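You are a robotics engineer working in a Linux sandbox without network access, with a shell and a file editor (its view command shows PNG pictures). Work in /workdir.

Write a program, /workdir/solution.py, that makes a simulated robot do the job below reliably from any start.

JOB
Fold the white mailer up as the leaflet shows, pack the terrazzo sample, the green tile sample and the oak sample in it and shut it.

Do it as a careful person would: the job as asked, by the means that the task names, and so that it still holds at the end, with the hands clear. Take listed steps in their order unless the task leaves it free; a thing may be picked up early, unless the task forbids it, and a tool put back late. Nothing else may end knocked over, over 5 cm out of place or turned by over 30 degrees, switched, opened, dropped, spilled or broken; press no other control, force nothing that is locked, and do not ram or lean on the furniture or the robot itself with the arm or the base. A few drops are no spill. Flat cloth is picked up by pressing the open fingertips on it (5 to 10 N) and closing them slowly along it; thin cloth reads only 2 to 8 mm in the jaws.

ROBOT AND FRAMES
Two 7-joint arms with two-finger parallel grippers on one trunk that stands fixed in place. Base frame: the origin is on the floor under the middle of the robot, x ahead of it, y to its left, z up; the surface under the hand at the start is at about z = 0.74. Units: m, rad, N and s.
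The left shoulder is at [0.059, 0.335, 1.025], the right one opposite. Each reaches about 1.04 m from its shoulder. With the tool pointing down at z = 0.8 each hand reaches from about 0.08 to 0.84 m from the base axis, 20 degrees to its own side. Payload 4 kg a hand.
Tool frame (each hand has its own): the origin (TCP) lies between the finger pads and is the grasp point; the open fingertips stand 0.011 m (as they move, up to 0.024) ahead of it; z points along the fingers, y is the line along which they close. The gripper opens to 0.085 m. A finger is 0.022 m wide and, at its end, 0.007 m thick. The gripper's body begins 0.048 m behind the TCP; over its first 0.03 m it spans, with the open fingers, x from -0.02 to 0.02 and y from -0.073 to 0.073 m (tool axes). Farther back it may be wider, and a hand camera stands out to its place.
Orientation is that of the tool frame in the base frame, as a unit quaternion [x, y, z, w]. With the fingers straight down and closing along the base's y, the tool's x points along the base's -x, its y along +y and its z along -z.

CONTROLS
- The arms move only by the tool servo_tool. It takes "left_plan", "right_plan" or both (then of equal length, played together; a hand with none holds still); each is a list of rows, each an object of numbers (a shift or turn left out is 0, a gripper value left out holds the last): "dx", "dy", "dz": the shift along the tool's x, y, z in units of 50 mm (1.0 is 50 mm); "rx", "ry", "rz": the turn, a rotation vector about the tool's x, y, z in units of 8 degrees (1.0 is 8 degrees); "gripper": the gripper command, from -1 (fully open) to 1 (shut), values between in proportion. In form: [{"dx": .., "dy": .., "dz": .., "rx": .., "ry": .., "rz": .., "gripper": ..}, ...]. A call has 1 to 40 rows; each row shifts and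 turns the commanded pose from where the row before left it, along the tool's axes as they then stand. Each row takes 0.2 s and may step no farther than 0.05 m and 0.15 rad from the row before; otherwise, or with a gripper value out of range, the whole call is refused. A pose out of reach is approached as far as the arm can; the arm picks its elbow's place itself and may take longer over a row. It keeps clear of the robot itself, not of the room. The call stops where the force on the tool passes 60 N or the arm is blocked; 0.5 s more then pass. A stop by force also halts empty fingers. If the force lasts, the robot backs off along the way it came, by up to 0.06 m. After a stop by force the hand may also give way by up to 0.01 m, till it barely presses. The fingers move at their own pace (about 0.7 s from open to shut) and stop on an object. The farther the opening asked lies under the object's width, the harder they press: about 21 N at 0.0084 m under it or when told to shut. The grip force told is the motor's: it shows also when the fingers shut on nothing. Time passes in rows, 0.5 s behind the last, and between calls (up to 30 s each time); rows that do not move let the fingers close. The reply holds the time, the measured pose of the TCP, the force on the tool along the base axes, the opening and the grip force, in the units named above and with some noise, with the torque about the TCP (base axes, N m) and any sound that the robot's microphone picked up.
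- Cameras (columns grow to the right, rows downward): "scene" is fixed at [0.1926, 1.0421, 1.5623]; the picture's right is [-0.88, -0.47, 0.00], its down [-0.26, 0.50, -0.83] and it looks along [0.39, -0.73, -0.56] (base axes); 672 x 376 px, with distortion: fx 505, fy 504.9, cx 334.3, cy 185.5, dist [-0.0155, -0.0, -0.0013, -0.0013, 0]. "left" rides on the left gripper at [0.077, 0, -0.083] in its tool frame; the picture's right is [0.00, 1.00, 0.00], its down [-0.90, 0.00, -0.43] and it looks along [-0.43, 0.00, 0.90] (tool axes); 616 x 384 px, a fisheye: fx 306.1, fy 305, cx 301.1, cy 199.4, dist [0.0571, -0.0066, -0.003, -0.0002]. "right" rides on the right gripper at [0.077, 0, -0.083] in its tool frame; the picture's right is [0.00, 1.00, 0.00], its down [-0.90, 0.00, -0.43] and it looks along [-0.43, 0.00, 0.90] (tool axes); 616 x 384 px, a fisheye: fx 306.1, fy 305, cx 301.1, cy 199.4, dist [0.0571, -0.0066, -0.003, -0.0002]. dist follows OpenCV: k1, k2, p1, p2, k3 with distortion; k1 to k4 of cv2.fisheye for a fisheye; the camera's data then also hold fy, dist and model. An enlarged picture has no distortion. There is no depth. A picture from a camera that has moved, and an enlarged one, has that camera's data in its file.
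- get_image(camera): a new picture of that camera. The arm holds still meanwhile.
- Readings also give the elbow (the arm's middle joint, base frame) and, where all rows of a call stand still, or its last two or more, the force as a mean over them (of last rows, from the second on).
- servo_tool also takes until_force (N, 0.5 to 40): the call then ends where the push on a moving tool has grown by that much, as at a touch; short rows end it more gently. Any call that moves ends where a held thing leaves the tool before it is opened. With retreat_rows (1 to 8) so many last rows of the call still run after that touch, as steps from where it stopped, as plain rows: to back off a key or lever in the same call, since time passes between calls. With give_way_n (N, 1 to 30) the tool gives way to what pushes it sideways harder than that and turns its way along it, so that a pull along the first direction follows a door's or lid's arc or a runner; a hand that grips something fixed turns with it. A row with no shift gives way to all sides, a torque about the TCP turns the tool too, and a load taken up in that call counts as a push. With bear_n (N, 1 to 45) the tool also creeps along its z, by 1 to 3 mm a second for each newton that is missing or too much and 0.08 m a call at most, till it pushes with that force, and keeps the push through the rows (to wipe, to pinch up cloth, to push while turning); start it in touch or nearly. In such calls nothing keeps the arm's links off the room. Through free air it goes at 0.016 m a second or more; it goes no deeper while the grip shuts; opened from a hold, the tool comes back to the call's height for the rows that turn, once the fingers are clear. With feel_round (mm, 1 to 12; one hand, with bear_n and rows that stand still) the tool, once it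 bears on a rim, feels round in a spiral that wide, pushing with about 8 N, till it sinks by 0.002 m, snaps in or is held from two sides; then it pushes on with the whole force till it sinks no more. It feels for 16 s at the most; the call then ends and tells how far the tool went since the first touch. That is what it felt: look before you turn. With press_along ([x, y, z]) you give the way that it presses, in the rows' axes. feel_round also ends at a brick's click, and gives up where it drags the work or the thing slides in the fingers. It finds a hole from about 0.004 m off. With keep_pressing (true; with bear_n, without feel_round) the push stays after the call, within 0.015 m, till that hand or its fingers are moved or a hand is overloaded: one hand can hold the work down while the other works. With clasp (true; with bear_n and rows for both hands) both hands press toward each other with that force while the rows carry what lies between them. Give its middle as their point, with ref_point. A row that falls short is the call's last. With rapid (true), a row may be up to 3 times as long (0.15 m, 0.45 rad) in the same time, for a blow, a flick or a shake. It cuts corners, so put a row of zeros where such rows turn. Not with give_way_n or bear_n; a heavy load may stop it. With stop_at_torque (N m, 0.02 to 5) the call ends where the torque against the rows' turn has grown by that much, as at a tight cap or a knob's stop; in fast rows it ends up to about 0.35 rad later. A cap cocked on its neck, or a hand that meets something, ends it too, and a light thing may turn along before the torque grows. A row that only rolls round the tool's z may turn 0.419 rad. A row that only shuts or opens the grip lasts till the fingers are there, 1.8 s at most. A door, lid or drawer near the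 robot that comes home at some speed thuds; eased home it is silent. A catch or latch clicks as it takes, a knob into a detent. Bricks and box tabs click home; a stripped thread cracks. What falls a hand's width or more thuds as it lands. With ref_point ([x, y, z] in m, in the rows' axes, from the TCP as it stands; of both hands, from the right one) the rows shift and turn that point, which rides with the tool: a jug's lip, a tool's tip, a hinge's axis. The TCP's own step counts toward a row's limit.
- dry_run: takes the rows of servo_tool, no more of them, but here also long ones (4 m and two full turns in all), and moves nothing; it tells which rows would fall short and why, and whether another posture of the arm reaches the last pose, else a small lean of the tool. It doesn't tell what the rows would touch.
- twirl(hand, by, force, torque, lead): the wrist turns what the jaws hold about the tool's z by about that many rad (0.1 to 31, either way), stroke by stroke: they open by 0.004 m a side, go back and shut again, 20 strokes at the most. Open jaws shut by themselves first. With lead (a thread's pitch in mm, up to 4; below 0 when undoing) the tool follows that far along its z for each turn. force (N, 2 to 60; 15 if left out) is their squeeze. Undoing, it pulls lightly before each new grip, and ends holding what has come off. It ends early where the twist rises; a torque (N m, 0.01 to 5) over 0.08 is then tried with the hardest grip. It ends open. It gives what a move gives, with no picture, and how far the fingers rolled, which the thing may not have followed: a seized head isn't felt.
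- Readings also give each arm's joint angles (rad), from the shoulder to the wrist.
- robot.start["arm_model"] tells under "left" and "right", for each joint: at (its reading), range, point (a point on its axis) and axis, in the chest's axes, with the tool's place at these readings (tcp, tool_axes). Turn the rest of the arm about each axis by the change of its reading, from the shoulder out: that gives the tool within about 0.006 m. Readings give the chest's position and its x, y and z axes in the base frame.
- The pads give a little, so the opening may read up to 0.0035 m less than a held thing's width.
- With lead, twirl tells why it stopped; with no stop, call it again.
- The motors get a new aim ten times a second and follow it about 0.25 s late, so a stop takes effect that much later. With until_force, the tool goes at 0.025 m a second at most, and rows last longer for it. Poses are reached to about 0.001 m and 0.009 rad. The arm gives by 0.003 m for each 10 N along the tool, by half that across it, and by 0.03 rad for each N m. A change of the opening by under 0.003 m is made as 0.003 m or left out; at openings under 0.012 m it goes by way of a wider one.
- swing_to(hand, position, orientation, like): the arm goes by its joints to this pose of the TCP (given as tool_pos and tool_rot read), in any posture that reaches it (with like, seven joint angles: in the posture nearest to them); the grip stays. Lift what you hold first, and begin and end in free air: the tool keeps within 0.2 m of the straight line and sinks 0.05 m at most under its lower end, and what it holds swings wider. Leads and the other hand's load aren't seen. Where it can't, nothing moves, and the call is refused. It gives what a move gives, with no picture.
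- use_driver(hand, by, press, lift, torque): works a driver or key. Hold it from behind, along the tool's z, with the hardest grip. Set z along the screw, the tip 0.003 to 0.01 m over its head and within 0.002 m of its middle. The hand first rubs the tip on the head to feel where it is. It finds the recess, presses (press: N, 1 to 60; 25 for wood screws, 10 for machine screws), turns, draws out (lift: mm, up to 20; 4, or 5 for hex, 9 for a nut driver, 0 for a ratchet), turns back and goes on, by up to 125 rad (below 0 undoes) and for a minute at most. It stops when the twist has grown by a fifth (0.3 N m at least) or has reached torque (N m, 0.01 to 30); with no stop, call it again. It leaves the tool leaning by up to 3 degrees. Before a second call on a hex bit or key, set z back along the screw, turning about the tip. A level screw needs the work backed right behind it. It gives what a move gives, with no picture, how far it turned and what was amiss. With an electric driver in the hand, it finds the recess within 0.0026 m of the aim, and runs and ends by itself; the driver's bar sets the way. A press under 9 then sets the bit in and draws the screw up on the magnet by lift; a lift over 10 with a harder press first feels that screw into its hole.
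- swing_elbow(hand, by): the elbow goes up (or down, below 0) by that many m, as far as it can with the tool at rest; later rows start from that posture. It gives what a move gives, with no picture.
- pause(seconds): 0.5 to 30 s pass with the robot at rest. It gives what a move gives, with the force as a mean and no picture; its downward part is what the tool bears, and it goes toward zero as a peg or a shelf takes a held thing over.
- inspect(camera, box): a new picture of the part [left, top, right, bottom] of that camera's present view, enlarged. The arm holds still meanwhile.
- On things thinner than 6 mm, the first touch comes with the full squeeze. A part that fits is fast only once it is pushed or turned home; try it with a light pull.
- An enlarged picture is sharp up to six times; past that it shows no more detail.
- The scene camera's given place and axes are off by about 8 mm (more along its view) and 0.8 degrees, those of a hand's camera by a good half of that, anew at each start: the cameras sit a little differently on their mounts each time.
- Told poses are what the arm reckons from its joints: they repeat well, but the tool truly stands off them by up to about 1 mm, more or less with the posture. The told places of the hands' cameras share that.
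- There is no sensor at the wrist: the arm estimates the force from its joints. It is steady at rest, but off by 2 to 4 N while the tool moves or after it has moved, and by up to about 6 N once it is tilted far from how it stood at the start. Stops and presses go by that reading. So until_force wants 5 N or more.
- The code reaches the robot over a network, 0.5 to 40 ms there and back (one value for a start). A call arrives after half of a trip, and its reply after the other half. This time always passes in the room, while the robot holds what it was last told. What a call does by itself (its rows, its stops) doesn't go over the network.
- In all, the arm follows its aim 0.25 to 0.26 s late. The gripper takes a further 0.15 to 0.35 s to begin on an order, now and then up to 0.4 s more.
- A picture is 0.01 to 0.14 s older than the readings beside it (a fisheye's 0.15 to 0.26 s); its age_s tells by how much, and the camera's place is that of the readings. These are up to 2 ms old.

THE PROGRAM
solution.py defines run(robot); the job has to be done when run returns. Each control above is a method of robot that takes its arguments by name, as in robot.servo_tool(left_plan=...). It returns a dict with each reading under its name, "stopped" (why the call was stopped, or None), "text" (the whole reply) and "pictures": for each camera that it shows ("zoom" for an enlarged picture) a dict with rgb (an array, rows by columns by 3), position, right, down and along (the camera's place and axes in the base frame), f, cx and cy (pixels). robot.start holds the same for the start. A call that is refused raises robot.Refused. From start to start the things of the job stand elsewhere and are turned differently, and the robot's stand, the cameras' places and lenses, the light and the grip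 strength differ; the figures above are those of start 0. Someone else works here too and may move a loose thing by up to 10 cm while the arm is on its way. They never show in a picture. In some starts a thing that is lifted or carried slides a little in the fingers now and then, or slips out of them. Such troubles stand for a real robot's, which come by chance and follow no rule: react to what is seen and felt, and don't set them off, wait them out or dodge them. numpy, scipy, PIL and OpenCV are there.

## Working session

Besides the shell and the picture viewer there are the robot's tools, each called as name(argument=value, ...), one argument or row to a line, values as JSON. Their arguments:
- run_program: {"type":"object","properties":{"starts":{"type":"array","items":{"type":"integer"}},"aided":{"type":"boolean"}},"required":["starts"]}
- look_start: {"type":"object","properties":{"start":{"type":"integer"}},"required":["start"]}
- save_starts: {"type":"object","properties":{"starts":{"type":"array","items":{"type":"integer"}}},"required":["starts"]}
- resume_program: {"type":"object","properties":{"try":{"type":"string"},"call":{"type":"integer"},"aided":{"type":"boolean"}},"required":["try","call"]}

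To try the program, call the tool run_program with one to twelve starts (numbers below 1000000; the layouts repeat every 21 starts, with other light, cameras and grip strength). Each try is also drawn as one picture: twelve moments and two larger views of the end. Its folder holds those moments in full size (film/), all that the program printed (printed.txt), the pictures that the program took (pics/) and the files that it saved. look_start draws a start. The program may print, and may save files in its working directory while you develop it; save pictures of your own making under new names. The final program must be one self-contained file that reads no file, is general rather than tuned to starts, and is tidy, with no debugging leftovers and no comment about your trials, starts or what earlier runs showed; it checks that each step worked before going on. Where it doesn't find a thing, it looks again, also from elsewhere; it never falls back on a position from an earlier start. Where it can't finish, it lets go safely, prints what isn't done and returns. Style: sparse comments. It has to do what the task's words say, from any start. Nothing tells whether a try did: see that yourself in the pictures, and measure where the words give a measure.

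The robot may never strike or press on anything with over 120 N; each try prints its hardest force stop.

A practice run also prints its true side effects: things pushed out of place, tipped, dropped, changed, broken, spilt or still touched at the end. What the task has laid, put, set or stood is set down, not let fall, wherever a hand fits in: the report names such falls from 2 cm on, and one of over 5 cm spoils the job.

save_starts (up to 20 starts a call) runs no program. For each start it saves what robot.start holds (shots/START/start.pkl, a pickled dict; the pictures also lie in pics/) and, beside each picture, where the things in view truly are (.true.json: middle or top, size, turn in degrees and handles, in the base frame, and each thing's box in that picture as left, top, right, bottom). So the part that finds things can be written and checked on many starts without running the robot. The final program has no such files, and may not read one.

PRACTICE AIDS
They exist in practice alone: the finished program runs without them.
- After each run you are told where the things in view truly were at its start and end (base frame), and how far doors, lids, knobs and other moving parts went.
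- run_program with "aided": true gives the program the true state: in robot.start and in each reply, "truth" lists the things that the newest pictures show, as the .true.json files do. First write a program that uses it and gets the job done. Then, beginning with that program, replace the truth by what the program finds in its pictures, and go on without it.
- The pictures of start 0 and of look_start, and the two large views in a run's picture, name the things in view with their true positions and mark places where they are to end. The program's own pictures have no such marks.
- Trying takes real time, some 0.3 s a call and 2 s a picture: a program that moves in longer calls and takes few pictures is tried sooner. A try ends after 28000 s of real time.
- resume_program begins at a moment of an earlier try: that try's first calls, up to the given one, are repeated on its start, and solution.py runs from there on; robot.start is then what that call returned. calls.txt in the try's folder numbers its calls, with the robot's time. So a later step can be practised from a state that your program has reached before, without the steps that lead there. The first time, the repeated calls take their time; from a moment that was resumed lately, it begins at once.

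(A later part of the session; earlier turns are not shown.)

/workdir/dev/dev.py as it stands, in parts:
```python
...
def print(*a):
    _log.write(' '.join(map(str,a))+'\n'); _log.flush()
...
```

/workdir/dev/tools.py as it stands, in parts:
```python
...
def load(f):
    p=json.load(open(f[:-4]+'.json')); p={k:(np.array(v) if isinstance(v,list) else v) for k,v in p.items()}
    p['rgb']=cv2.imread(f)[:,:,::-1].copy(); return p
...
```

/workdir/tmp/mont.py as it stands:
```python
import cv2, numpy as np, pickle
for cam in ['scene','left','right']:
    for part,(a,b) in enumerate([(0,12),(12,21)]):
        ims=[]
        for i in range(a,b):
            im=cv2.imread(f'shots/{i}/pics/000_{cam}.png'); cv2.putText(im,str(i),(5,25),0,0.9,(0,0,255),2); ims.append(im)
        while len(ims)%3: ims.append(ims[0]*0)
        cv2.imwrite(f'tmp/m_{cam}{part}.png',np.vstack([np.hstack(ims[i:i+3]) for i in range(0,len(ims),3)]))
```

```bash
cd /workdir && cat src/e_steps.py
```

```text
ON_FLAP = resting(200, 0, axes((-.2, 0, -1), -EY), 0)
ON_BASE = resting(25, -8, axes((-.05, .05, -1), -EY), 0)
ON_WALL = resting(87.5, -15, axes((-.3, 0, -1), -EY), 0, 72.3)
BACKSTOP = tip_at((40, 64, 45), axes((0, -sin(20), -cos(20)), EY))


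class Job:
    def __init__(self, robot):
        self.rig = Rig(robot)
        self.eyes = Eyes(self.rig)
        self.M, self.angles = None, {}

    def look(self):
        self.M, self.angles = self.eyes.mailer()

    def go(self, side, *poses, **options):
        """Poses are given for the right hand, in the mailer's frame."""
        if not self.rig.go(side, *[self.M(pose.mirrored(side)) for pose in poses], **options):
            raise Trouble(f'the {HAND[side]} hand was stopped')

    def both(self, *poses, **options):
        if not self.rig.move({side: [self.M(pose.mirrored(side)) for pose in poses] for side in HAND}, **options):
            raise Trouble('the hands were stopped')

    def press(self, side, pose, force, above=130):
        self.go(side, pose.shifted(0, 0, above), pose.shifted(0, 0, min(above, 5)))
        self.rig.go(side, pressing(self.M(pose.mirrored(side)), side, force), pace=5)

    def release(self, side, pose, above=130):
        self.go(side, pose.shifted(0, 0, 4), pace=6)
        self.go(side, pose.shifted(0, 0, above), HOME)

    @contextmanager
    def holding(self, side, pose, force, above=130):
        self.press(side, pose, force, above)
        yield
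        self.release(side, pose, above)

    @contextmanager
    def backing(self):
        """The left hand stands behind the box."""
        way = [HOME, BACKSTOP.shifted(170, 30, 110), BACKSTOP.shifted(30, 30, 40), BACKSTOP.shifted(0, 12, 0)]
        self.go(-1, *way)
        self.go(-1, BACKSTOP, pace=4)
        yield
        self.go(-1, *way[::-1])

    def raise_front(self):
        R = axes((-.3, sin(25), -cos(25)), -EX)

        def at(a, out=0):
            outward = vec(0, -cos(a), sin(a))
            return hooked(on_panel('front', {'front': a}, 55, -120.3) + out * outward, outward, R, 40, -1, 12)

        with self.holding(-1, resting(20, 30, axes((-.2, 0, -1), EY), 0), 30):
            self.go(1, at(0, 8).shifted(0, 0, 100), at(0, 8))
            self.go(1, *[at(a, -4) for a in sweep(0, 30, 10)], pace=5)
            self.go(1, *[at(a) for a in sweep(40, 152, 7)], pace=8)
            self.note('front')  #dev
            self.rig.pause(8)
            self.go(1, *[at(a) for a in sweep(145, 75, 10)], at(72).shifted(0, 0, 70), HOME, pace=20)

    @staticmethod
    def behind_wing(a, out=0):
        R, outward = axes((-.25, -.15, -1), EX), vec(0, cos(a), sin(a))
        edge = on_panel('back', {'back': a}, np.interp(a, [105, 135], [103, 94]), 210) + out * outward
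        return hooked(edge, outward, R, 85, np.sign(R[1, 1]), np.interp(a, [40, 105, 145], [25, 16, 56]))

    def raise_back(self):
        n = unit((20.5, 59.5, 0))
        R = axes(-EZ * cos(6) - n * sin(6), np.cross(n, EZ))

        def at(a, out):
            edge = on_panel('back', {'back': a}, *(vec(105, 205.1, 0) + out * n)[:2])
            return tip_at(edge, R, 85, np.sign(R[:, 1] @ n))

        on_base = resting(20, -23, axes((0, .2, -1), -EY), 0)
        self.press(-1, on_base, 35)
        self.go(1, at(0, 7).shifted(-60, -60, 70), at(0, 7).shifted(0, 0, 25), at(0, 7).shifted(0, 0, 6))
        self.go(1, at(0, 7), at(0, -3), pace=3)
        self.go(1, *[at(a, np.interp(a, [36, 65], [-3, -2])) for a in sweep(3, 108, 3)], pace=10)
        self.note('108')  #dev
        self.rig.pause(3)
        self.go(1, *[at(a, -2) for a in sweep(100, 40, 10)], at(36, 25))
        # The holding hand stays just over the card, or the lid's weight would tip the blank over.
        self.go(-1, on_base.shifted(0, 0, 3), pace=5)
        self.press(-1, ON_FLAP, 40, 3)
        at = self.behind_wing
        self.go(1, at(35, 14))
        self.go(1, *[at(a) for a in sweep(35, 150, 5)], pace=15)
        self.note('back')  #dev
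        self.rig.pause(8)
        self.go(1, *[at(a) for a in sweep(145, 65, 8)], at(62).shifted(0, -100, 0), HOME, pace=25)
        self.release(-1, ON_FLAP)

    def fold_ears(self, side):
        R = axes((-sin(62), 0, -cos(62)), EZ)

        def at(end, a):
            off = np.interp(a, [0, 45, 90], [13, 9, 6])
            return tip_at((90 + 28 * cos(a) + off * sin(a), end * (54 - 28 * sin(a) + off * cos(a)), 17), R)

        def between(x, opening):
            return tip_at((x, 0, 17), R, opening)

        with self.holding(-side, ON_FLAP, 40):
            for end in (-1, 1):
                self.go(side, at(end, 0).shifted(50, end * 22, 40 * (end < 0)), at(end, 0).shifted(0, end * 22, 0))
                self.go(side, *[at(end, a) for a in sweep(0, 105, 15)], pace=8)
                self.go(side, tip_at((150, end * 25, 17), R))
            self.go(side, between(150, 50), between(150, 50), between(97, 50), pace=10)
            self.go(side, between(97, 30))
            self.go(side, between(42, 30), pace=8)
            self.note('ears')  #dev
            self.rig.pause(8)
            self.go(side, between(110, 30), pace=10)
            self.go(side, between(160, 30).shifted(0, 0, 30), HOME)

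    def curl_side(self, side):
        """Bends the inner wall up by friction on its edge, so that a finger fits under it."""
        def at(a, out):
            lean = np.interp(a, [15, 60], [4, 25])
            R = axes((-sin(lean), 0, -cos(lean)), -EY)
            return tip_at((169.1 + (67.4 + out) * cos(a), -25, (67.4 + out) * sin(a) - .7), R, 60, np.sign(R[0, 1]))

        self.go(side, at(0, 9).shifted(0, 0, 60), at(0, 9).shifted(0, 0, 6))
        self.go(side, at(0, 9), at(0, -5), pace=3)
        self.note('preload')  #dev
        self.go(side, *[at(a, np.interp(a, [20, 50], [-5, -4])) for a in [2, 4, 7, *sweep(11, 68, 4)]], pace=10)
        self.note('curled')  #dev
        self.rig.pause(2)
        self.go(side, *[at(a, -3) for a in sweep(62, 34, 7)], at(30, 25), at(30, 25).shifted(0, 0, 80))

    def raise_side(self, side):
        R = axes((-sin(42), 0, -cos(42)), -EY)
        outer, top, inner = (self.angles[part, side] for part in ('outer', 'top', 'inner'))

        def at(a, out=0):
            angles = {('outer', 1): a, ('top', 1): top, ('inner', 1): inner}
            outward = vec(cos(a + top + inner), 0, sin(a + top + inner))
            edge = on_panel(('inner', 1), angles, 236.5 + out, -20)
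            return hooked(edge, outward, R, 70, np.sign(R[0, 1]), np.interp(a - outer, [0, 20], [16, 24]))

        self.go(side, at(outer, 25).shifted(0, 0, 50), at(outer, 25).shifted(0, 0, -9), at(outer, 3))
        self.note('hook')  #dev
        self.go(side, *[at(a, -2) for a in sweep(outer, 30, 4)], pace=10)
        self.note('30')  #dev
        self.go(side, *[at(a) for a in sweep(34, 96, 4)], pace=10)
        self.note('side')  #dev
        self.rig.pause(3)
        self.go(side, *[at(a) for a in sweep(90, 35, 10)], at(28, 45), at(28, 45).shifted(20, 0, 60), HOME)

    def straighten_walls(self):
        before = tip_at((30, -90, 50), axes((0, .3, -1), -EY))
        self.go(1, before.shifted(0, 0, 60), before)
        self.go(1, before.shifted(0, 28, 0), pace=5)
        self.go(1, before, before.shifted(0, 0, 100))
        at = self.behind_wing
        self.go(1, at(60, 30).shifted(-100, 0, 60), at(60, 30), at(60))
        self.go(1, *[at(a) for a in sweep(65, 98, 5)], pace=15)
        self.go(1, *[at(a) for a in sweep(95, 75, 5)], at(72, 40), HOME, pace=20)

    def roll_side(self, side):
        R = axes((0, sin(24), -cos(24)), -EY)

        def at(x, z, opening=60):
            return tip_at((x, 18, z), R, opening, -np.sign(R[0, 1]))

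        def astride(z, opening, x=90):
            return tip_at((x, 18, z), R, opening)

        self.go(side, at(235, 190), at(235, 64))
        self.go(side, at(200, 59), at(160, 82), at(125, 102), at(100, 112), at(75, 112), at(55, 99), at(46, 82), pace=12)
        self.go(side, at(44, 66, 55), at(47, 52, 52), at(52, 40, 46), pace=6)
        self.go(side, *[astride(np.interp(w, [12, 43], [26, 39]), w, 96 - w / 2) for w in sweep(43, 12.5, 3.2)], pace=3)
        # The palm pushes the tab into its slot, while the fingers keep the two walls together.
        clicks = self.rig.clicks
        for opening in (0, 12.5, 0, 12.5, 0):
            self.go(side, astride(17, self.rig.aim[side].opening), *[astride(17, opening)] * 6, pace=4)
            for force in (22,) if opening else (36, 44, 50):
                if self.rig.clicks == clicks:
                    self.rig.go(side, pressing(self.M(astride(12, opening).mirrored(side)), side, force), pace=3)
                    self.note('F%d' % force)  #dev
            if self.rig.clicks > clicks:
                break
        self.rig.pause(3)
        self.go(side, astride(14, 0), *[astride(14, 40)] * 4, pace=5)
        self.go(side, astride(150, 40).shifted(0, -30, 0), HOME)
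        return self.rig.clicks > clicks

    def on_tuck(self, lid, tuck, opening):
        """The pose that has the tuck flap between the fingers, from its side."""
        pose = tip_at((56, 258, CARD / 2), axes(-EX, -EY), opening)
        return riding(pose, 'tuck', {**self.angles, 'lid': lid, 'tuck': tuck})

    def bend_by_tuck(self, side, lid, tuck, dwell):
        """Takes the tuck flap by its side, turns it and the lid to these angles and lets them spring back."""
        start = vec(self.angles['lid'], self.angles['tuck'])
        end = vec(lid, tuck)
        rest = np.where(abs(end - start) > 12, .62 * (end - 12 * np.sign(end)), start)
        self.go(side, self.on_tuck(*start, 60).backed(70), self.on_tuck(*start, 60))
        self.go(side, *[self.on_tuck(*start, 0)] * 5)
        self.go(side, *[self.on_tuck(*(start + (end - start) * t), 0) for t in np.linspace(0, 1, 20)], pace=10)
        self.note('bent')  #dev
        self.rig.pause(dwell)
        self.go(side, *[self.on_tuck(*(end + (rest - end) * t), 0) for t in np.linspace(0, 1, 10)], pace=10)
        self.go(side, *[self.on_tuck(*rest, 30)] * 4, self.on_tuck(*rest, 30).backed(70), HOME)

    def on_wing(self, lid, wing, opening):
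        pose = tip_at((117, 183, CARD / 2), axes((-sin(8), -cos(8), 0), -EX), opening)
        return riding(pose, ('wing', 1), {'back': self.angles['back'], 'lid': lid, ('wing', 1): wing})

    def fold_wings(self):
        """Folds both wings in and carries the lid forward by them, till the side walls hold them."""
        at, lid = self.on_wing, self.angles['lid']
        self.both(at(lid, 0, 40).shifted(75, 0, 15), at(lid, 0, 40).shifted(40, 0, 5), at(lid, 0, 40))
        self.both(*[at(lid, 0, 0)] * 5)
        self.note('pinched')  #dev
        self.both(*[at(np.interp(a, [0, 94], [lid, 0]), a, 0) for a in sweep(0, 94, 6)], pace=10)
        self.note('wings')  #dev
        self.both(*[at(a, np.interp(a, [20, 40], [94, 91]), 0) for a in sweep(0, 46, 3)], pace=10)
        self.note('lowered')  #dev
        self.rig.pause(8)
        self.both(*[at(a, 91, 0) for a in sweep(46, 38, 3)], *[at(38, 90, 16)] * 4)
        self.both(at(38, 90, 16).backed(40), pace=10)
        self.both(at(38, 90, 16).backed(40).shifted(60, 0, 50), HOME)

    def on_corner(self, lid, tuck, clear):
        """One finger lies on the tuck flap, the other is clear of the lid by that many degrees."""
        angles = {'back': 90, 'lid': lid, 'tuck': tuck}
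        p = on_panel('tuck', angles, 15, 260)
        q = min((on_panel('lid', angles, 15, y) for y in range(130, 220)), key=lambda q: abs(np.linalg.norm(q - p) - 46))
        R = turn(EX, clear) @ axes(np.cross(q - p, EX), -EX)
        return tip_at(p, R, 46, -np.sign(R[1, 1]))

    def shut(self):
        at = self.on_corner
        lid, tuck = self.angles['back'] + self.angles['lid'] - 90, self.angles['tuck']
        self.go(1, at(lid, tuck, 12).backed(70), at(lid, tuck, 12).backed(10))
        self.go(1, *[at(lid + (46 - lid) * t, tuck + (118 - tuck) * t, 12 - 12 * t ** 3) for t in np.linspace(0, 1, 16)], pace=4)
        self.note('squeezed')  #dev
        self.go(1, *[at(a, 118, 0) for a in sweep(46, 61, 3)], pace=4)
        self.note('entered')  #dev
        last = at(61, 118, 0)
        finger = np.sign(last.R[1, 1])
        u = np.linalg.norm((last.tip() + finger * 23 * last.R[:, 1] - vec(0, WALL_Y, 70.2))[1:])

        def on_lid(a, lean, opening):
            R = axes((0, sin(lean), -cos(lean)), -EX)
            return tip_at(on_panel('lid', {'back': 90, 'lid': a}, 15, 120.3 + u), R, opening, finger)

        lean = np.degrees(np.arcsin(last.R[1, 2]))
        self.go(1, *[on_lid(61, lean * (1 - t), 46 + 24 * t) for t in np.linspace(0, 1, 8)], pace=4)
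        self.go(1, *[on_lid(a, 0, 70) for a in sweep(61, 94, 3)], pace=4)
        self.note('pressed')  #dev
        self.rig.pause(10)
        self.go(1, on_lid(90, 0, 70).shifted(0, 0, 30), pace=5)
        self.go(1, HOME)

    def pack(self, name, level):
        place, width = self.eyes.sample(name)
        side = 1 if place.y < self.M.y else -1
        floor = CARD + 16 * level
        tilt = 15 if level == 0 else 0
        off = 28 if level == 0 else 0
        # The sample may be turned end for end.
        place = Place(place.x, place.y, self.M.yaw + wrap(place.yaw - self.M.yaw, 180), place.z)
        grip = tip_at((off, 0, 5 + 11 * sin(tilt) / 2), axes((-sin(tilt), 0, -cos(tilt)), -EX), width)
        wide = Pose(grip.p, grip.R, width + 24)

        def at_table(*poses, **options):
            return self.rig.go(side, *[place(pose.mirrored(side)) for pose in poses], **options)

        down = tip_at((off, -3, max(31, floor + 5)), axes(-EZ, -EX), width).opened(width - 9)
        over = down.shifted(0, -8, 125 - down.tip()[2])
        y = np.clip(self.M.local(place.o)[1], -40, 200)
        beside = [tip_at((210, v, 200), down.R, width - 9) for v in (y, -40)]
        self.go(side, beside[0].opened(wide.opening))
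        assert at_table(wide.shifted(0, 0, 90), wide)
        at_table(*[grip.opened(width - 9)] * 5)
        print('grip', self.rig.pose(side).opening, self.rig.read(side, 'grip_force'))  #dev
        at_table(grip.opened(width - 9).shifted(0, 0, 90), pace=20, carrying=True)
        self.go(side, *beside, over, pace=25, carrying=True)
        self.go(side, down.shifted(0, 0, 25), down, pace=8, carrying=True)
        self.note('down')  #dev
        self.go(side, *[down.opened(width + 7)] * 4)
        self.go(side, down.opened(width + 7).shifted(0, 0, 25), over.opened(width + 7), pace=10)
        self.go(side, HOME)
```

```bash
cd /workdir && cat dev/dev.py dev/common.py dev/x1.py dev/chk.py dev/tools.py dev/lib0.py
```

```text
# ================= dev harness
import builtins
_log=open('log.txt','w')
def print(*a):
    _log.write(' '.join(map(str,a))+'\n'); _log.flush()
np.set_printoptions(precision=1,suppress=True,linewidth=200)
TRUTH={}; NCALL=[0]
_call=Rig.call
def call(self,name,**a):
    r=_call(self,name,**a); NCALL[0]+=1
    for k in (r.get('truth') or []): TRUTH[k['name'].replace('white mailer ','')]=k
    bad=[l for l in r['text'].split('\n') if 'out of reach' in l or 'sound' in l or 'hear' in l or 'click' in l]
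    if r['stopped'] or bad: print('   !! call',NCALL[0]+CALL0,name,r['stopped'],bad)
    return r
Rig.call=call
TN={'front wall':'front','back wall':'back','lid':'lid','tuck flap':'tuck'}
for s,h in HAND.items():
    for a,b in (('front ear','front ear'),('back ear','back ear'),('lid wing','wing'),('outer wall','outer'),('wall top','top'),('inner wall','inner')): TN[h+' '+a]=(b,s)
PIV={'back wall':(0,51.6),'front wall':(0,-51.6),'left outer wall':(-93.3,0),'right outer wall':(93.3,0)}
def nm(n): return n if isinstance(n,str) else {'front ear':'fe','back ear':'be'}.get(n[0],n[0])+'RL'[n[1]<0]
def true_state():
    T=TRUTH; m=T['white mailer']; P=[(0,0)]; Q=[m['centre'][:2]]
    for k,v in PIV.items():
        if k in T: P.append(v); Q.append(T[k]['pivot'][:2])
    P=np.array(P,float); Q=np.array(Q)*1000; p=P-P.mean(0); q=Q-Q.mean(0); a=m['yaw']
    if len(P)>2: a+=np.clip(wrap(np.degrees(np.arctan2((p[:,0]*q[:,1]-p[:,1]*q[:,0]).sum(),(p*q).sum()))-a),-.45,.45)
    t=Q.mean(0)-turn(EZ,a)[:2,:2]@P.mean(0)
    return Place(t[0],t[1],a,740),{TN[k]:v['now'] for k,v in T.items() if k in TN}
def tr(rig,tag='',cams=('scene',)):
    TRUTH.clear()
    for c in cams: rig.picture(c)
    m=TRUTH.get('white mailer',{})
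    if m and m['tilt']<3:
        M=true_state()[0]
        for w,sg in (('front',-1),('back',1)):
            P=[M.local(1000*vec(*TRUTH[h+' %s ear'%w]['pivot'])) for h in HAND.values() if h+' %s ear'%w in TRUTH]
            if w+' wall' not in TRUTH and P:
                p=np.mean(P,0); TRUTH[w+' wall']={'now':np.degrees(np.arctan2(p[2]-1.5,sg*p[1]-51.6)),'pivot':M.world((0,sg*51.6,0))/1000}
    print('#%d'%(NCALL[0]+CALL0),tag,'T:',' '.join('%s=%.0f'%(nm(TN[k]),v['now']) for k,v in sorted(TRUTH.items()) if k in TN and abs(v['now'])>=1),m.get('centre'),m.get('yaw'),m.get('tilt'),'?',' '.join(nm(v) for k,v in TN.items() if k not in TRUTH))
def st(rig,M,tag='',sides=(1,-1)):
    print('#%d %.0fs'%(NCALL[0]+CALL0,rig.state['time_s']),tag,*['| %s %s o%.0f F%s j67 %s'%(HAND[s][0],M.local(rig.pose(s).tip()),rig.pose(s).opening,M.R.T@rig.force(s),np.degrees(rig.read(s,'joint angles')[5:]).round().astype(int)) for s in sides])
SAMP={'terrazzo':52,'green':50,'oak':52}
class Eyes:
    def __init__(s,rig): s.rig=rig; s.ang={}; s.samples={}
    def keep(s):
        for k,v in TRUTH.items():
            if k.split()[0] in SAMP: s.samples[k.split()[0]]=v
    def mailer(s):
        tr(s.rig,'look',('scene','left','right')); s.keep(); M,a=true_state(); s.ang.update(a); return M,dict(s.ang)
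    def sample(s,name):
        v=s.samples[name]; return Place(v['centre'][0]*1000,v['centre'][1]*1000,v['yaw'],740),SAMP[name]
def note(self,tag):
    st(self.rig,self.M,tag); tr(self.rig,'',NOTECAMS); self.eyes.ang.update({TN[k]:v['now'] for k,v in TRUTH.items() if k in TN})
NOTECAMS=('scene','left','right')
Job.note=note
def slide(rig,A,B):
    mid=A.yaw+wrap(B.yaw-A.yaw)/2; R0=turn(EZ,-mid)
    P={s:resting(*(R0@vec(0,-s*100,0))[:2],R0@axes(-EZ,EX),0) for s in HAND}
    rig.move({s:[A(P[s].shifted(0,-0,150)),A(P[s].shifted(0,0,6))] for s in HAND})
    st(rig,A,'pre'); rig.move({s:[A(pressing(P[s],14))] for s in HAND},pace=4); st(rig,A,'press')
    way=[Place(A.x+(B.x-A.x)*t,A.y+(B.y-A.y)*t,A.yaw+wrap(B.yaw-A.yaw)*t,A.z) for t in np.linspace(0,1,12)[1:]]
    rig.move({s:[W(pressing(P[s],14)) for W in way] for s in HAND},pace=12); st(rig,B,'slid')
    rig.move({s:[B(P[s].shifted(0,0,5)),B(P[s].shifted(0,0,150))] for s in HAND})
def home(rig,M,sides=(1,-1)):
    rig.move({s:[M(HOME.mirrored(s))] for s in sides})
def survey(rig,tag=''):
    tr(rig,tag,('left','right')); return true_state()
def hold(rig,M,s,pose,force):
    pose=pose.mirrored(s)
    rig.go(s,M(pose.shifted(0,0,130)),M(pose.shifted(0,0,6))); st(rig,M,'pre',(s,)); rig.go(s,M(pressing(pose,force)),pace=5); st(rig,M,'held',(s,)); return pose
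def unhold(rig,M,s,pose):
    rig.go(s,M(pose.shifted(0,0,4)),pace=6); rig.go(s,M(pose.shifted(0,0,130)),M(HOME.mirrored(s)))
def front(rig,M):
    H=hold(rig,M,-1,resting(20,30,axes((-.2,0,-1),(0,1,0)),0),30)
    R=axes((-.3,sin(25),-cos(25)),(-1,0,0))
    def at(a,out=0):
        u=vec(0,-cos(a),sin(a)); return M(hooked(on_panel('front',{'front':a},55,-120.3)+out*u,u,R,40,-1,12))
    rig.go(1,at(0,8).shifted(0,0,100),at(0,8)); st(rig,M,'hook')
    rig.go(1,*[at(a,-4) for a in (0,10,20,30)],pace=5); st(rig,M,'30'); tr(rig,'',('right',))
    rig.go(1,*[at(a) for a in range(40,153,7)],pace=8); st(rig,M,'145'); tr(rig,'',('right',))
    rig.pause(8)
    rig.go(1,*[at(a) for a in range(145,70,-10)],at(72).shifted(0,0,70),M(HOME),pace=20)
    unhold(rig,M,-1,H)
def back1(rig,M):
    H=hold(rig,M,-1,resting(20,-20,axes((0,.08,-1),(0,-1,0)),60),35)
    n=unit((20.5,59.5,0)); R=axes(-EZ*cos(6)-n*sin(6),np.cross(n,EZ)); f=int(np.sign(R[:,1]@n))
    def at(a,out):
        return M(tip_at(on_panel('back',{'back':a},*(vec(105,205.1,0)+out*n)[:2])+(0,0,1),R,85,f))
    rig.go(1,at(0,6).shifted(-60,-60,70),at(0,6).shifted(0,0,25),at(0,6).shifted(0,0,6)); rig.go(1,at(0,6),pace=3); st(rig,M,'down')
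    rig.go(1,at(0,-9),pace=3); st(rig,M,'preload')
    rig.go(1,*[at(a,-9) for a in range(3,37,3)],pace=10); st(rig,M,'36'); tr(rig,'',('right',))
    rig.go(1,at(36,10),at(25,14),at(3,8)); tr(rig,'released',('right',))
    def at2(a,out=0):
        u=vec(0,cos(a),sin(a)); return M(hooked(on_panel('back',{'back':a},105,205.1)+out*u,u,R,85,f,20))
    rig.go(1,*[at2(a,-5) for a in range(10,96,5)],pace=15); st(rig,M,'95'); tr(rig,'',('right',))
    rig.go(1,*[at2(a,0) for a in range(90,40,-10)],at2(40,20),at2(40,20).shifted(0,-70,20),M(HOME))
    unhold(rig,M,-1,H)
def back2(rig,M):
    H=hold(rig,M,-1,resting(148,-24,axes((-.38,.15,-1),(1,0,0)),26),20)
    R=axes((-.25,-.2,-1),EX); f=int(np.sign(R[1,1]))
    def at(a,out=0):
        u=vec(0,cos(a),sin(a)); return M(hooked(on_panel('back',{'back':a},103,210)+out*u,u,R,85,f,25))
    rig.go(1,at(35,12).shifted(0,-70,20),at(35,12))
    rig.go(1,*[at(a,-4) for a in range(40,151,5)],pace=15); st(rig,M,'150'); tr(rig,'',('right','scene'))
    rig.pause(8)
    rig.go(1,*[at(a) for a in range(145,70,-10)],at(72).shifted(0,-100,0),M(HOME),pace=25)
    unhold(rig,M,-1,H)
def run(robot):
    rig=Rig(robot); M,_=survey(rig)
    B=Place(497,0,-90,740); slide(rig,M,B); home(rig,B); M,_=survey(rig,'slid')
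    front(rig,M); M,_=survey(rig,'front')
    back1(rig,M); M,_=survey(rig,'back1')
    back2(rig,M); M,_=survey(rig,'back2')
# offline clearance + reach checker
import sys, pickle, glob, numpy as np, cv2
src=''.join(open(f).read()+'\n' for f in sorted(glob.glob('/workdir/src/*.py')))
exec(src)
np.set_printoptions(precision=1,suppress=True,linewidth=200)
AM=pickle.load(open('/workdir/shots/0/start.pkl','rb'))['arm_model']
def fk(h,q):
    m=AM[h]; R=np.eye(3); t=vec(0,0,1025); P=[];W=[]
    for a,p,w,x in zip(m['at'],m['point'],m['axis'],q):
        p=vec(*p)*1000; P.append(R@p+t); W.append(R@unit(w)); Q=turn(w,np.degrees(x-a)); t=t+R@(p-Q@p); R=R@Q
    return R@vec(*m['tcp'])*1000+t,R@np.array(m['tool_axes']).T,np.array(P),np.array(W)
def ik(h,pose,q):
    m=AM[h]; lo,hi=np.array(m['range']).T; q=np.array(q,float); q0=np.array(m['at'])
    for it in range(300):
        p,R,P,W=fk(h,q); e=np.r_[(pose.p-p)/300,Rotation.from_matrix(pose.R@R.T).as_rotvec()]
        J=np.r_[np.cross(W,p-P).T/300,W.T]; Ji=J.T@np.linalg.inv(J@J.T+1e-3*np.eye(6))
        pref=-.03*(q-q0)*np.array([0,0,1,0,0,0,0])-1.0*(np.maximum(q-(hi-.2),0)+np.minimum(q-(lo+.2),0))*np.array([1,1,1,0,1,1,1])
        d=Ji@e+(np.eye(7)-np.linalg.pinv(J)@J)@pref*(it<200); d*=min(1,.15/max(abs(d).max(),1e-9))
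        q=np.clip(q+d,lo,hi)
        if np.linalg.norm(e)<1e-3 and abs(d).max()<2e-3: break
    return q,np.linalg.norm(e)*300
def boxpts(c,half,R=np.eye(3),d=3):
    g=[np.linspace(-h,h,max(2,int(2*h/d)+1)) for h in half]; X=np.stack(np.meshgrid(*g),-1).reshape(-1,3)
    X=X[(np.abs(np.abs(X)-half)<1e-6).any(1)]; return X@R.T+c
def link(a,b,r,hx):
    a=vec(0,*a);b=vec(0,*b); return boxpts((a+b)/2,vec(hx,r,np.linalg.norm(b-a)/2+r*.6),axes(b-a,EX))
_c={}
def gripper(w):
    w=round(w)
    if w in _c: return _c[w]
    z=reach(w); h=w/2; P={}
    a=np.arcsin((h-5.5)/57.2); kn=(np.interp(w,[0,25,51,85],[57,61,63,65]),np.interp(w,[0,25,51,85],[-68,-74,-82,-93]))
    for s in (1,-1):
        P['pad%+d'%s]=boxpts(vec(0,s*(h+3.2),z-18.7),vec(11,3.2,18.7),d=1.6)
        P['bk%+d'%s]=boxpts(vec(0,s*(h+9.7),z-24),vec(7.5,3.2,17.5),d=2)
        m=lambda y,zz:(s*y,zz)
        P['knk%+d'%s]=np.r_[link(m(h+8,z-45),m(h+24,z-52),6,14),link(m(h+24,z-52),m(*kn),6,8),link(m(h+7.7,z-46),m(13.2,-83),6,18),link(m(*kn),m(30,-90),6,6)]
    t=np.linspace(0,6.28,50); cyl=lambda r,z0,z1:np.concatenate([np.c_[r*np.cos(t),r*np.sin(t),t*0+zz] for zz in np.arange(z0,z1+1,6)])
    P['body']=np.r_[boxpts(vec(0,0,-76),vec(12,17,27)),boxpts(vec(0,0,-88),vec(12,43,15)),cyl(37.5,-165,-103),cyl(46,-340,-165)]
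    P['box']=boxpts(vec(-45,0,-107),vec(12,17,21))
    P['cam']=np.r_[boxpts(vec(83,0,-100),vec(14,14,14),turn(EY,-25.5)),boxpts(vec(55,0,-115),vec(20,8,5),turn(EY,-25.5)),boxpts(vec(60,0,-156),vec(21,45,20),d=5)]
    _c[w]=P; return P
def slab(P,poly):
    poly=np.array(poly,float); a=poly; b=np.roll(poly,-1,0); e=b-a
    q=P[:,None,:2]-a; t=np.clip((q*e).sum(2)/(e*e).sum(1),0,1); d=np.linalg.norm(q-t[...,None]*e,axis=2).min(1)
    cr=e[:,0]*q[...,1]-e[:,1]*q[...,0]; ins=(cr>=0).all(1)|(cr<=0).all(1); d=np.where(ins,-d,d); dz=np.abs(P[:,2]-1.5)-1.5
    return np.where((d<0)&(dz<0),np.maximum(d,dz),np.hypot(np.maximum(d,0),np.maximum(dz,0)))
from scipy.spatial import cKDTree
Q={h:AM[h]['at'] for h in AM}
def nm(n): return n if isinstance(n,str) else n[0].replace(' ','')+'RL'[n[1]<0]
def check(tag,angles,poses,M=Place(530,0,-90,740),lim=6,extra={}):
    F=fold(angles); out=[]; cl={}
    for s,pose in poses.items():
        h=HAND[s]; q,e=ik(h,M(pose),Q[h]); Q[h]=q; _,_,P,_=fk(h,q)
        out.append('%s[j4 %d j6 %d j7 %d%s]'%(h[0],*np.degrees(q[[3,5,6]]),' MISS %d'%e if e>1 else ''))
        G={k:v@pose.R.T+pose.p for k,v in gripper(pose.opening).items()}
        arm=np.concatenate([np.linspace(P[i],P[j],12) for i,j in((3,5),(1,3))]); cl[s]=(np.concatenate(list(G.values())),M.local(arm))
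        for k,v in G.items():
            if v[:,2].min()<lim: out.append('%s/table %.0f'%(k,v[:,2].min()))
            for n,(R,t) in F.items():
                L=(v-t)@R
                if abs(R[2,2])>.999 and abs(t[2])<.1 and k[:3]!='pad' or np.abs(L[:,2]-1.5).min()>=lim+2: continue
                L=L[np.abs(L[:,2]-1.5)<lim+2]; d=slab(L,PANELS[n][3]).min()
                if d<lim: out.append('%s/%s %.1f'%(k,nm(n),d))
            for n,(c,half) in extra.items():
                d=np.abs(v-c)-half; d=np.where((d<0).all(1),d.max(1),np.linalg.norm(np.maximum(d,0),axis=1)).min()
                if d<lim: out.append('%s/%s %.1f'%(k,n,d))
    if len(cl)==2:
        d=cKDTree(cl[1][0]).query(cl[-1][0])[0].min(); d2=min(cKDTree(cl[s][1]).query(cl[-s][0])[0].min()-46 for s in cl)
        out.append('hands %.0f arm %.0f'%(d,d2))
    print(tag,' '.join(out))
import cv2, json, glob, numpy as np, sys
sys.path.insert(0,'/workdir/dev')
from lib0 import *
def load(f):
    p=json.load(open(f[:-4]+'.json')); p={k:(np.array(v) if isinstance(v,list) else v) for k,v in p.items()}
    p['rgb']=cv2.imread(f)[:,:,::-1].copy(); return p
def ortho(pic,o,ex,ey,xs,ys):
    X,Y=np.meshgrid(xs,ys); P=o+X.reshape(-1,1)*ex+Y.reshape(-1,1)*ey
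    uv=project(pic,P).astype(np.float32).reshape(*X.shape,2)
    im=cv2.remap(pic['rgb'],uv[...,0],uv[...,1],cv2.INTER_LINEAR)
    h,w=pic['rgb'].shape[:2]; ok=(uv[...,0]>1)&(uv[...,0]<w-2)&(uv[...,1]>1)&(uv[...,1]<h-2)
    return im,ok
import numpy as np, json
from scipy.spatial.transform import Rotation as Rot
np.set_printoptions(precision=4, suppress=True, linewidth=200)
A=lambda *a: np.array(a,float)
def unit(v): v=np.asarray(v,float); return v/np.linalg.norm(v)
def rot(axis,deg): return Rot.from_rotvec(unit(axis)*np.radians(deg)).as_matrix()
def frame(z,x):
    z=unit(z); x=unit(np.asarray(x,float)-z*np.dot(x,z)); return np.column_stack([x,np.cross(z,x),z])
class Rig:
    def __init__(s,robot):
        s.r=robot; s.last=robot.start; s.cmd={}; s.truth={}; s.note(robot.start)
        for h in ('left','right'): s.cmd[h]=s.pose(h)
    def note(s,r):
        if 'left_tool_pos' in r: s.last=r
        t=r.get('truth')
        if t:
            if isinstance(t,dict): t=t.get('things',t)
            for k in t: s.truth[k['name'].replace('white mailer ','')]=k
        return r
    def pose(s,h): return np.array(s.last[h+'_tool_pos']),Rot.from_quat(s.last[h+'_tool_rot']).as_matrix()
    def force(s,h): return np.array(s.last[h+'_wrist_force'])
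    def rows(s,h,path):
        p,R=s.cmd[h]; out=[]
        for q,Q,g in path:
            d=R.T@(q-p)/0.05; w=np.degrees(Rot.from_matrix(R.T@Q).as_rotvec())/8
            row=dict(zip(('dx','dy','dz','rx','ry','rz'),map(float,np.r_[d,w])))
            if g is not None: row['gripper']=float(g)
            out.append(row); p,R=q,Q
        return out
    def interp(s,h,wps,step=0.03,turn=0.12):
        p,R=s.cmd[h]; out=[]
        for q,Q,g in wps:
            w=Rot.from_matrix(R.T@Q).as_rotvec()
            n=max(1,int(np.ceil(max(np.linalg.norm(q-p)/step,np.linalg.norm(w)/turn))))
            for i in range(1,n+1): out.append((p+(q-p)*i/n,R@Rot.from_rotvec(w*i/n).as_matrix(),g))
            p,R=q,Q
        return out
    def go(s,step=0.03,turn=0.12,opt={},**w):
        paths={h:s.interp(h,v,step,turn) for h,v in w.items()}
        n=max(map(len,paths.values()))
        for h in paths: paths[h]+=[paths[h][-1]]*(n-len(paths[h]))
        for i in range(0,n,40):
            a={h+'_plan':s.rows(h,v[i:i+40]) for h,v in paths.items()}
            r=s.note(s.r.servo_tool(**a,**opt))
            for h,v in paths.items(): s.cmd[h]=v[i:i+40][-1][:2]
            bad=[l for l in r['text'].split('\n') if 'out of reach' in l]
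            if r['stopped'] or bad:
                print('STOP',r['stopped'],bad)
                for h in paths: s.cmd[h]=s.pose(h)
                break
        return r
    def look(s,c='scene'): return s.note(s.r.get_image(camera=c))
    def zoom(s,c,b): return s.note(s.r.inspect(camera=c,box=[int(x) for x in b]))
    def angles(s): return ' '.join('%s=%.1f'%(''.join(w[0] for w in k.split()).upper() if k!='lid' else 'LID',v['now']) for k,v in sorted(s.truth.items()) if 'now' in v and abs(v['now'])>=.5)
def project(pic,P):
    d=np.atleast_2d(P)-pic['position']; x=d@pic['right']; y=d@pic['down']; z=d@pic['along']
    x=x/z; y=y/z; k=pic.get('dist'); 
    if pic.get('model')=='fisheye':
        r=np.maximum(np.hypot(x,y),1e-9); t=np.arctan(r); s=t*(1+k[0]*t**2+k[1]*t**4+k[2]*t**6+k[3]*t**8)/r; x,y=x*s,y*s
    elif pic.get('model')=='radial':
        r2=x*x+y*y; s=1+k[0]*r2+k[1]*r2*r2; x,y=x*s+2*k[2]*x*y+k[3]*(r2+2*x*x),y*s+k[2]*(r2+2*y*y)+2*k[3]*x*y
    return np.column_stack([pic['cx']+pic['f']*x,pic['cy']+pic.get('fy',pic['f'])*y])

GEO={'mailer':(0,0),'back wall':(0,86),'front wall':(0,-86),'left outer wall':(-128,0),'right outer wall':(128,0)}
PIV={'back wall':(0,51.6),'front wall':(0,-51.6),'left outer wall':(-93.3,0),'right outer wall':(93.3,0)}
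class MF:
    def __init__(s,x,y,a,z=.74): s.o=A(x,y,z); s.R=rot([0,0,1],np.degrees(a))
    def p(s,*v): return s.o+s.R@A(*v)/1000
    def inv(s,p): return s.R.T@(p-s.o)*1000
    def tip(s,v,z,x,g=None,off=(0,0,24)):
        R=s.R@frame(z,x); return (s.p(*v)-R@A(*off)/1000,R,g)
def swing(g,h,wp,like=None):
    k={} if like is None else {'like':list(map(float,like))}
    r=g.note(g.r.swing_to(hand=h,position=list(map(float,wp[0])),orientation=list(map(float,Rot.from_matrix(wp[1]).as_quat())),**k)); g.cmd[h]=g.pose(h); return r
_log=open('log.txt','w') if __name__!='lib0' else __import__('sys').stdout
def print(*a):
    _log.write(' '.join(map(str,a))+'\n'); _log.flush()
def st(g,M,tag='',hs=('left','right'),off=(0,0,24)):
    o=tag
    for h in hs:
        p,R=g.pose(h); o+=' | %s tip %s F %s'%(h[0],np.round(M.inv(p+R@A(*off)/1000),1),np.round(M.R.T@g.force(h),1))
    print('%.1f'%g.last['time_s'],o,*[l for l in g.last['text'].split('\n') if 'sound' in l or 'hear' in l])
def tr(g,c='scene'):
    g.truth={}; g.look(c); m=g.truth.get('white mailer',{}); print('   T:',g.angles(),m.get('centre'),m.get('yaw'),m.get('tilt'))
def fitM(g):
    # mailer pose from truth of base-attached pivots
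    T=g.truth; P=[(0,0),(0,3.8)]; Q=[T['white mailer']['centre'][:2],T['inside']['top'][:2]] if 'inside' in T else [T['white mailer']['centre'][:2]]*2
    for k,v in PIV.items():
        if k in T: P.append(v); Q.append(T[k]['pivot'][:2])
    P=np.array(P)/1000; Q=np.array(Q); p=P-P.mean(0); q=Q-Q.mean(0)
    a=np.radians(T['white mailer']['yaw'])
    if len(P)>3:
        b=np.arctan2((p[:,0]*q[:,1]-p[:,1]*q[:,0]).sum(),(p*q).sum()); a+=np.clip((b-a+np.pi)%(2*np.pi)-np.pi,-.008,.008)
    t=Q.mean(0)-rot([0,0,1],np.degrees(a))[:2,:2]@P.mean(0)
    return MF(t[0],t[1],a)
```

```bash
cd /workdir && ls shots/8 shots/8/pics && cat shots/8/pics/000_scene.true.json | python3 -c "
import json,sys
d=json.load(sys.stdin)
for k in (d if isinstance(d,list) else d.get('things')): print(k)
" | cut -c1-330; cat shots/8/pics/000_right.json; cat dev/p dev/l dev/mont.py; python3 - <<'P'
import cv2,numpy as np
ims=[cv2.resize(cv2.imread(f'/workdir/shots/{i}/pics/000_scene.png'),(448,251),interpolation=cv2.INTER_AREA) for i in range(21)]
for i,im in enumerate(ims): cv2.putText(im,str(i),(5,20),0,.7,(0,0,255),2)
ims+= [ims[0]*0]*3
cv2.imwrite('/workdir/tmp/a.png',np.vstack([np.hstack(ims[i:i+4]) for i in range(0,24,4)]))
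P
```

```text
shots/8:
pics
start.pkl

shots/8/pics:
000_left.json
000_left.png
000_left.true.json
000_right.json
000_right.png
000_right.true.json
000_scene.json
000_scene.png
000_scene.true.json
{'name': 'white mailer', 'centre': [0.545, 0.001, 0.741], 'size': [0.186, 0.103, 0.003], 'yaw': -82.0, 'tilt': 0, 'foot_top_z': [0.74, 0.743], 'box': [232, 184, 288, 250]}
{'name': 'terrazzo sample', 'centre': [0.824, -0.17, 0.748], 'size': [0.1, 0.052, 0.016], 'yaw': 51.0, 'tilt': 0, 'foot_top_z': [0.74, 0.756], 'box': [359, 224, 391, 265]}
{'name': 'white mailer inside', 'top': [0.549, 0.001, 0.743], 'size': [0.142, 0.076], 'yaw': -82.0}
{'name': 'green tile sample', 'centre': [0.622, -0.301, 0.748], 'size': [0.105, 0.05, 0.016], 'yaw': 170.0, 'tilt': 0, 'foot_top_z': [0.74, 0.756], 'box': [288, 300, 335, 327]}
{'name': 'oak sample', 'centre': [0.793, 0.312, 0.748], 'size': [0.11, 0.052, 0.016], 'yaw': 171.0, 'tilt': 0, 'foot_top_z': [0.74, 0.756], 'box': [302, 113, 336, 130]}
{'name': 'white mailer right inner wall', 'centre': [0.575, -0.2, 0.741], 'handles': [[0.579, -0.226, 0.741]], 'moves': 'turns', 'axis': [-0.99, -0.15, 0.0], 'pivot': [0.57, -0.167, 0.741], 'now': -0.0, 'shut_open': [90.0, 0.0], 'box': [260, 260, 306, 299]}
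{'name': 'white mailer right wall top', 'centre': [0.569, -0.163, 0.741], 'moves': 'turns', 'axis': [-0.99, -0.15, 0.0], 'pivot': [0.569, -0.16, 0.741], 'now': -0.0, 'shut_open': [90.0, 0.0], 'box': [259, 258, 297, 275]}
{'name': 'white mailer right front ear', 'centre': [0.478, -0.123, 0.741], 'handles': [[0.484, -0.139, 0.741]], 'moves': 'turns', 'axis': [-0.99, -0.15, 0.0], 'pivot': [0.472, -0.101, 0.741], 'now': -0.0, 'shut_open': [90.0, 0.0], 'box': [224, 250, 254, 273]}
{'name': 'white mailer right outer wall', 'centre': [0.564, -0.126, 0.741], 'moves': 'turns', 'axis': [-0.99, -0.15, 0.0], 'pivot': [0.559, -0.092, 0.741], 'now': -0.0, 'shut_open': [90.0, 0.0], 'box': [250, 235, 298, 274]}
{'name': 'white mailer left front ear', 'centre': [0.445, 0.1, 0.741], 'handles': [[0.446, 0.117, 0.741]], 'moves': 'turns', 'axis': [0.99, 0.15, 0.0], 'pivot': [0.446, 0.077, 0.741], 'now': -0.0, 'shut_open': [90.0, 0.0], 'box': [208, 185, 231, 204]}
{'name': 'white mailer left inner wall', 'centre': [0.516, 0.201, 0.741], 'handles': [[0.512, 0.227, 0.741]], 'moves': 'turns', 'axis': [0.99, 0.15, 0.0], 'pivot': [0.52, 0.168, 0.741], 'now': -0.0, 'shut_open': [90.0, 0.0], 'box': [223, 151, 258, 176]}
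{'name': 'white mailer left wall top', 'centre': [0.521, 0.165, 0.741], 'moves': 'turns', 'axis': [0.99, 0.15, 0.0], 'pivot': [0.521, 0.161, 0.741], 'now': -0.0, 'shut_open': [90.0, 0.0], 'box': [227, 166, 258, 177]}
{'name': 'white mailer left outer wall', 'centre': [0.526, 0.127, 0.741], 'moves': 'turns', 'axis': [0.99, 0.15, 0.0], 'pivot': [0.532, 0.093, 0.741], 'now': -0.0, 'shut_open': [90.0, 0.0], 'box': [226, 167, 267, 195]}
{'name': 'white mailer right back ear', 'centre': [0.645, -0.098, 0.741], 'handles': [[0.644, -0.116, 0.741]], 'moves': 'turns', 'axis': [-0.99, -0.15, 0.0], 'pivot': [0.644, -0.076, 0.741], 'now': 0.0, 'shut_open': [90.0, 0.0], 'box': [289, 226, 313, 249]}
{'name': 'white mailer front wall', 'centre': [0.46, -0.012, 0.741], 'moves': 'turns', 'axis': [-0.15, 0.99, 0.0], 'pivot': [0.494, -0.007, 0.741], 'now': -0.0, 'shut_open': [90.0, 0.0], 'box': [208, 196, 250, 260]}
{'name': 'white mailer left back ear', 'centre': [0.612, 0.124, 0.741], 'handles': [[0.606, 0.14, 0.741]], 'moves': 'turns', 'axis': [0.99, 0.15, 0.0], 'pivot': [0.618, 0.102, 0.741], 'now': 0.0, 'shut_open': [90.0, 0.0], 'box': [264, 168, 288, 185]}
{"position": [0.3917, -0.2753, 1.1147], "right": [0.0059, 1.0, -0.0004], "down": [0.9012, -0.0052, 0.4333], "along": [0.4333, -0.0029, -0.9013], "f": 306.1, "cx": 301.1, "cy": 199.4, "fy": 305.0, "dist": [0.0571, -0.0066, -0.003, -0.0002], "model": "fisheye", "age_s": 0.245}#!/bin/bash
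# p cols width idx... : montage of the last run's pictures by index (0-based among the program's own; negative from the end)
cd /workdir; R=${RUN:-$(ls -d runs/* | tail -1)}
python3 - $R "$@" <<'P'
import sys,glob; sys.path.insert(0,'dev')
from mont import mont
fs=[f for f in sorted(glob.glob(sys.argv[1]+'/pics/*.png')) if '/000_' not in f]
w=int(sys.argv[3]); mont([fs[int(i)] for i in sys.argv[4:]],'tmp/a.png',int(sys.argv[2]),w,int(w*384/640))
P
#!/bin/bash
cd /workdir; cat $(ls -d runs/* | tail -1)/log.txt | sed "${1:-s/ ? .*//}; s/ ? .*//" | cut -c1-200
import cv2, numpy as np, sys, glob
def mont(fs,out,cols=3,w=672,h=384):
    ims=[]
    for f in fs:
        im=cv2.imread(f); s=min(w/im.shape[1],h/im.shape[0]); im=cv2.resize(im,None,fx=s,fy=s,interpolation=cv2.INTER_AREA if s<1 else cv2.INTER_CUBIC)
        c=np.zeros((h,w,3),np.uint8); c[:im.shape[0],:im.shape[1]]=im[:h,:w]
        cv2.putText(c,f.split('/')[-1][:-4],(4,16),0,0.55,(0,0,255),2); ims.append(c)
    while len(ims)%cols: ims.append(ims[0]*0)
    cv2.imwrite(out,np.vstack([np.hstack(ims[i:i+cols]) for i in range(0,len(ims),cols)]))
if __name__=='__main__':
    # mont.py cols width files...
    cols=int(sys.argv[1]); w=int(sys.argv[2]); mont(sys.argv[3:],'/workdir/tmp/a.png',cols,w,int(w*384/672))
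```

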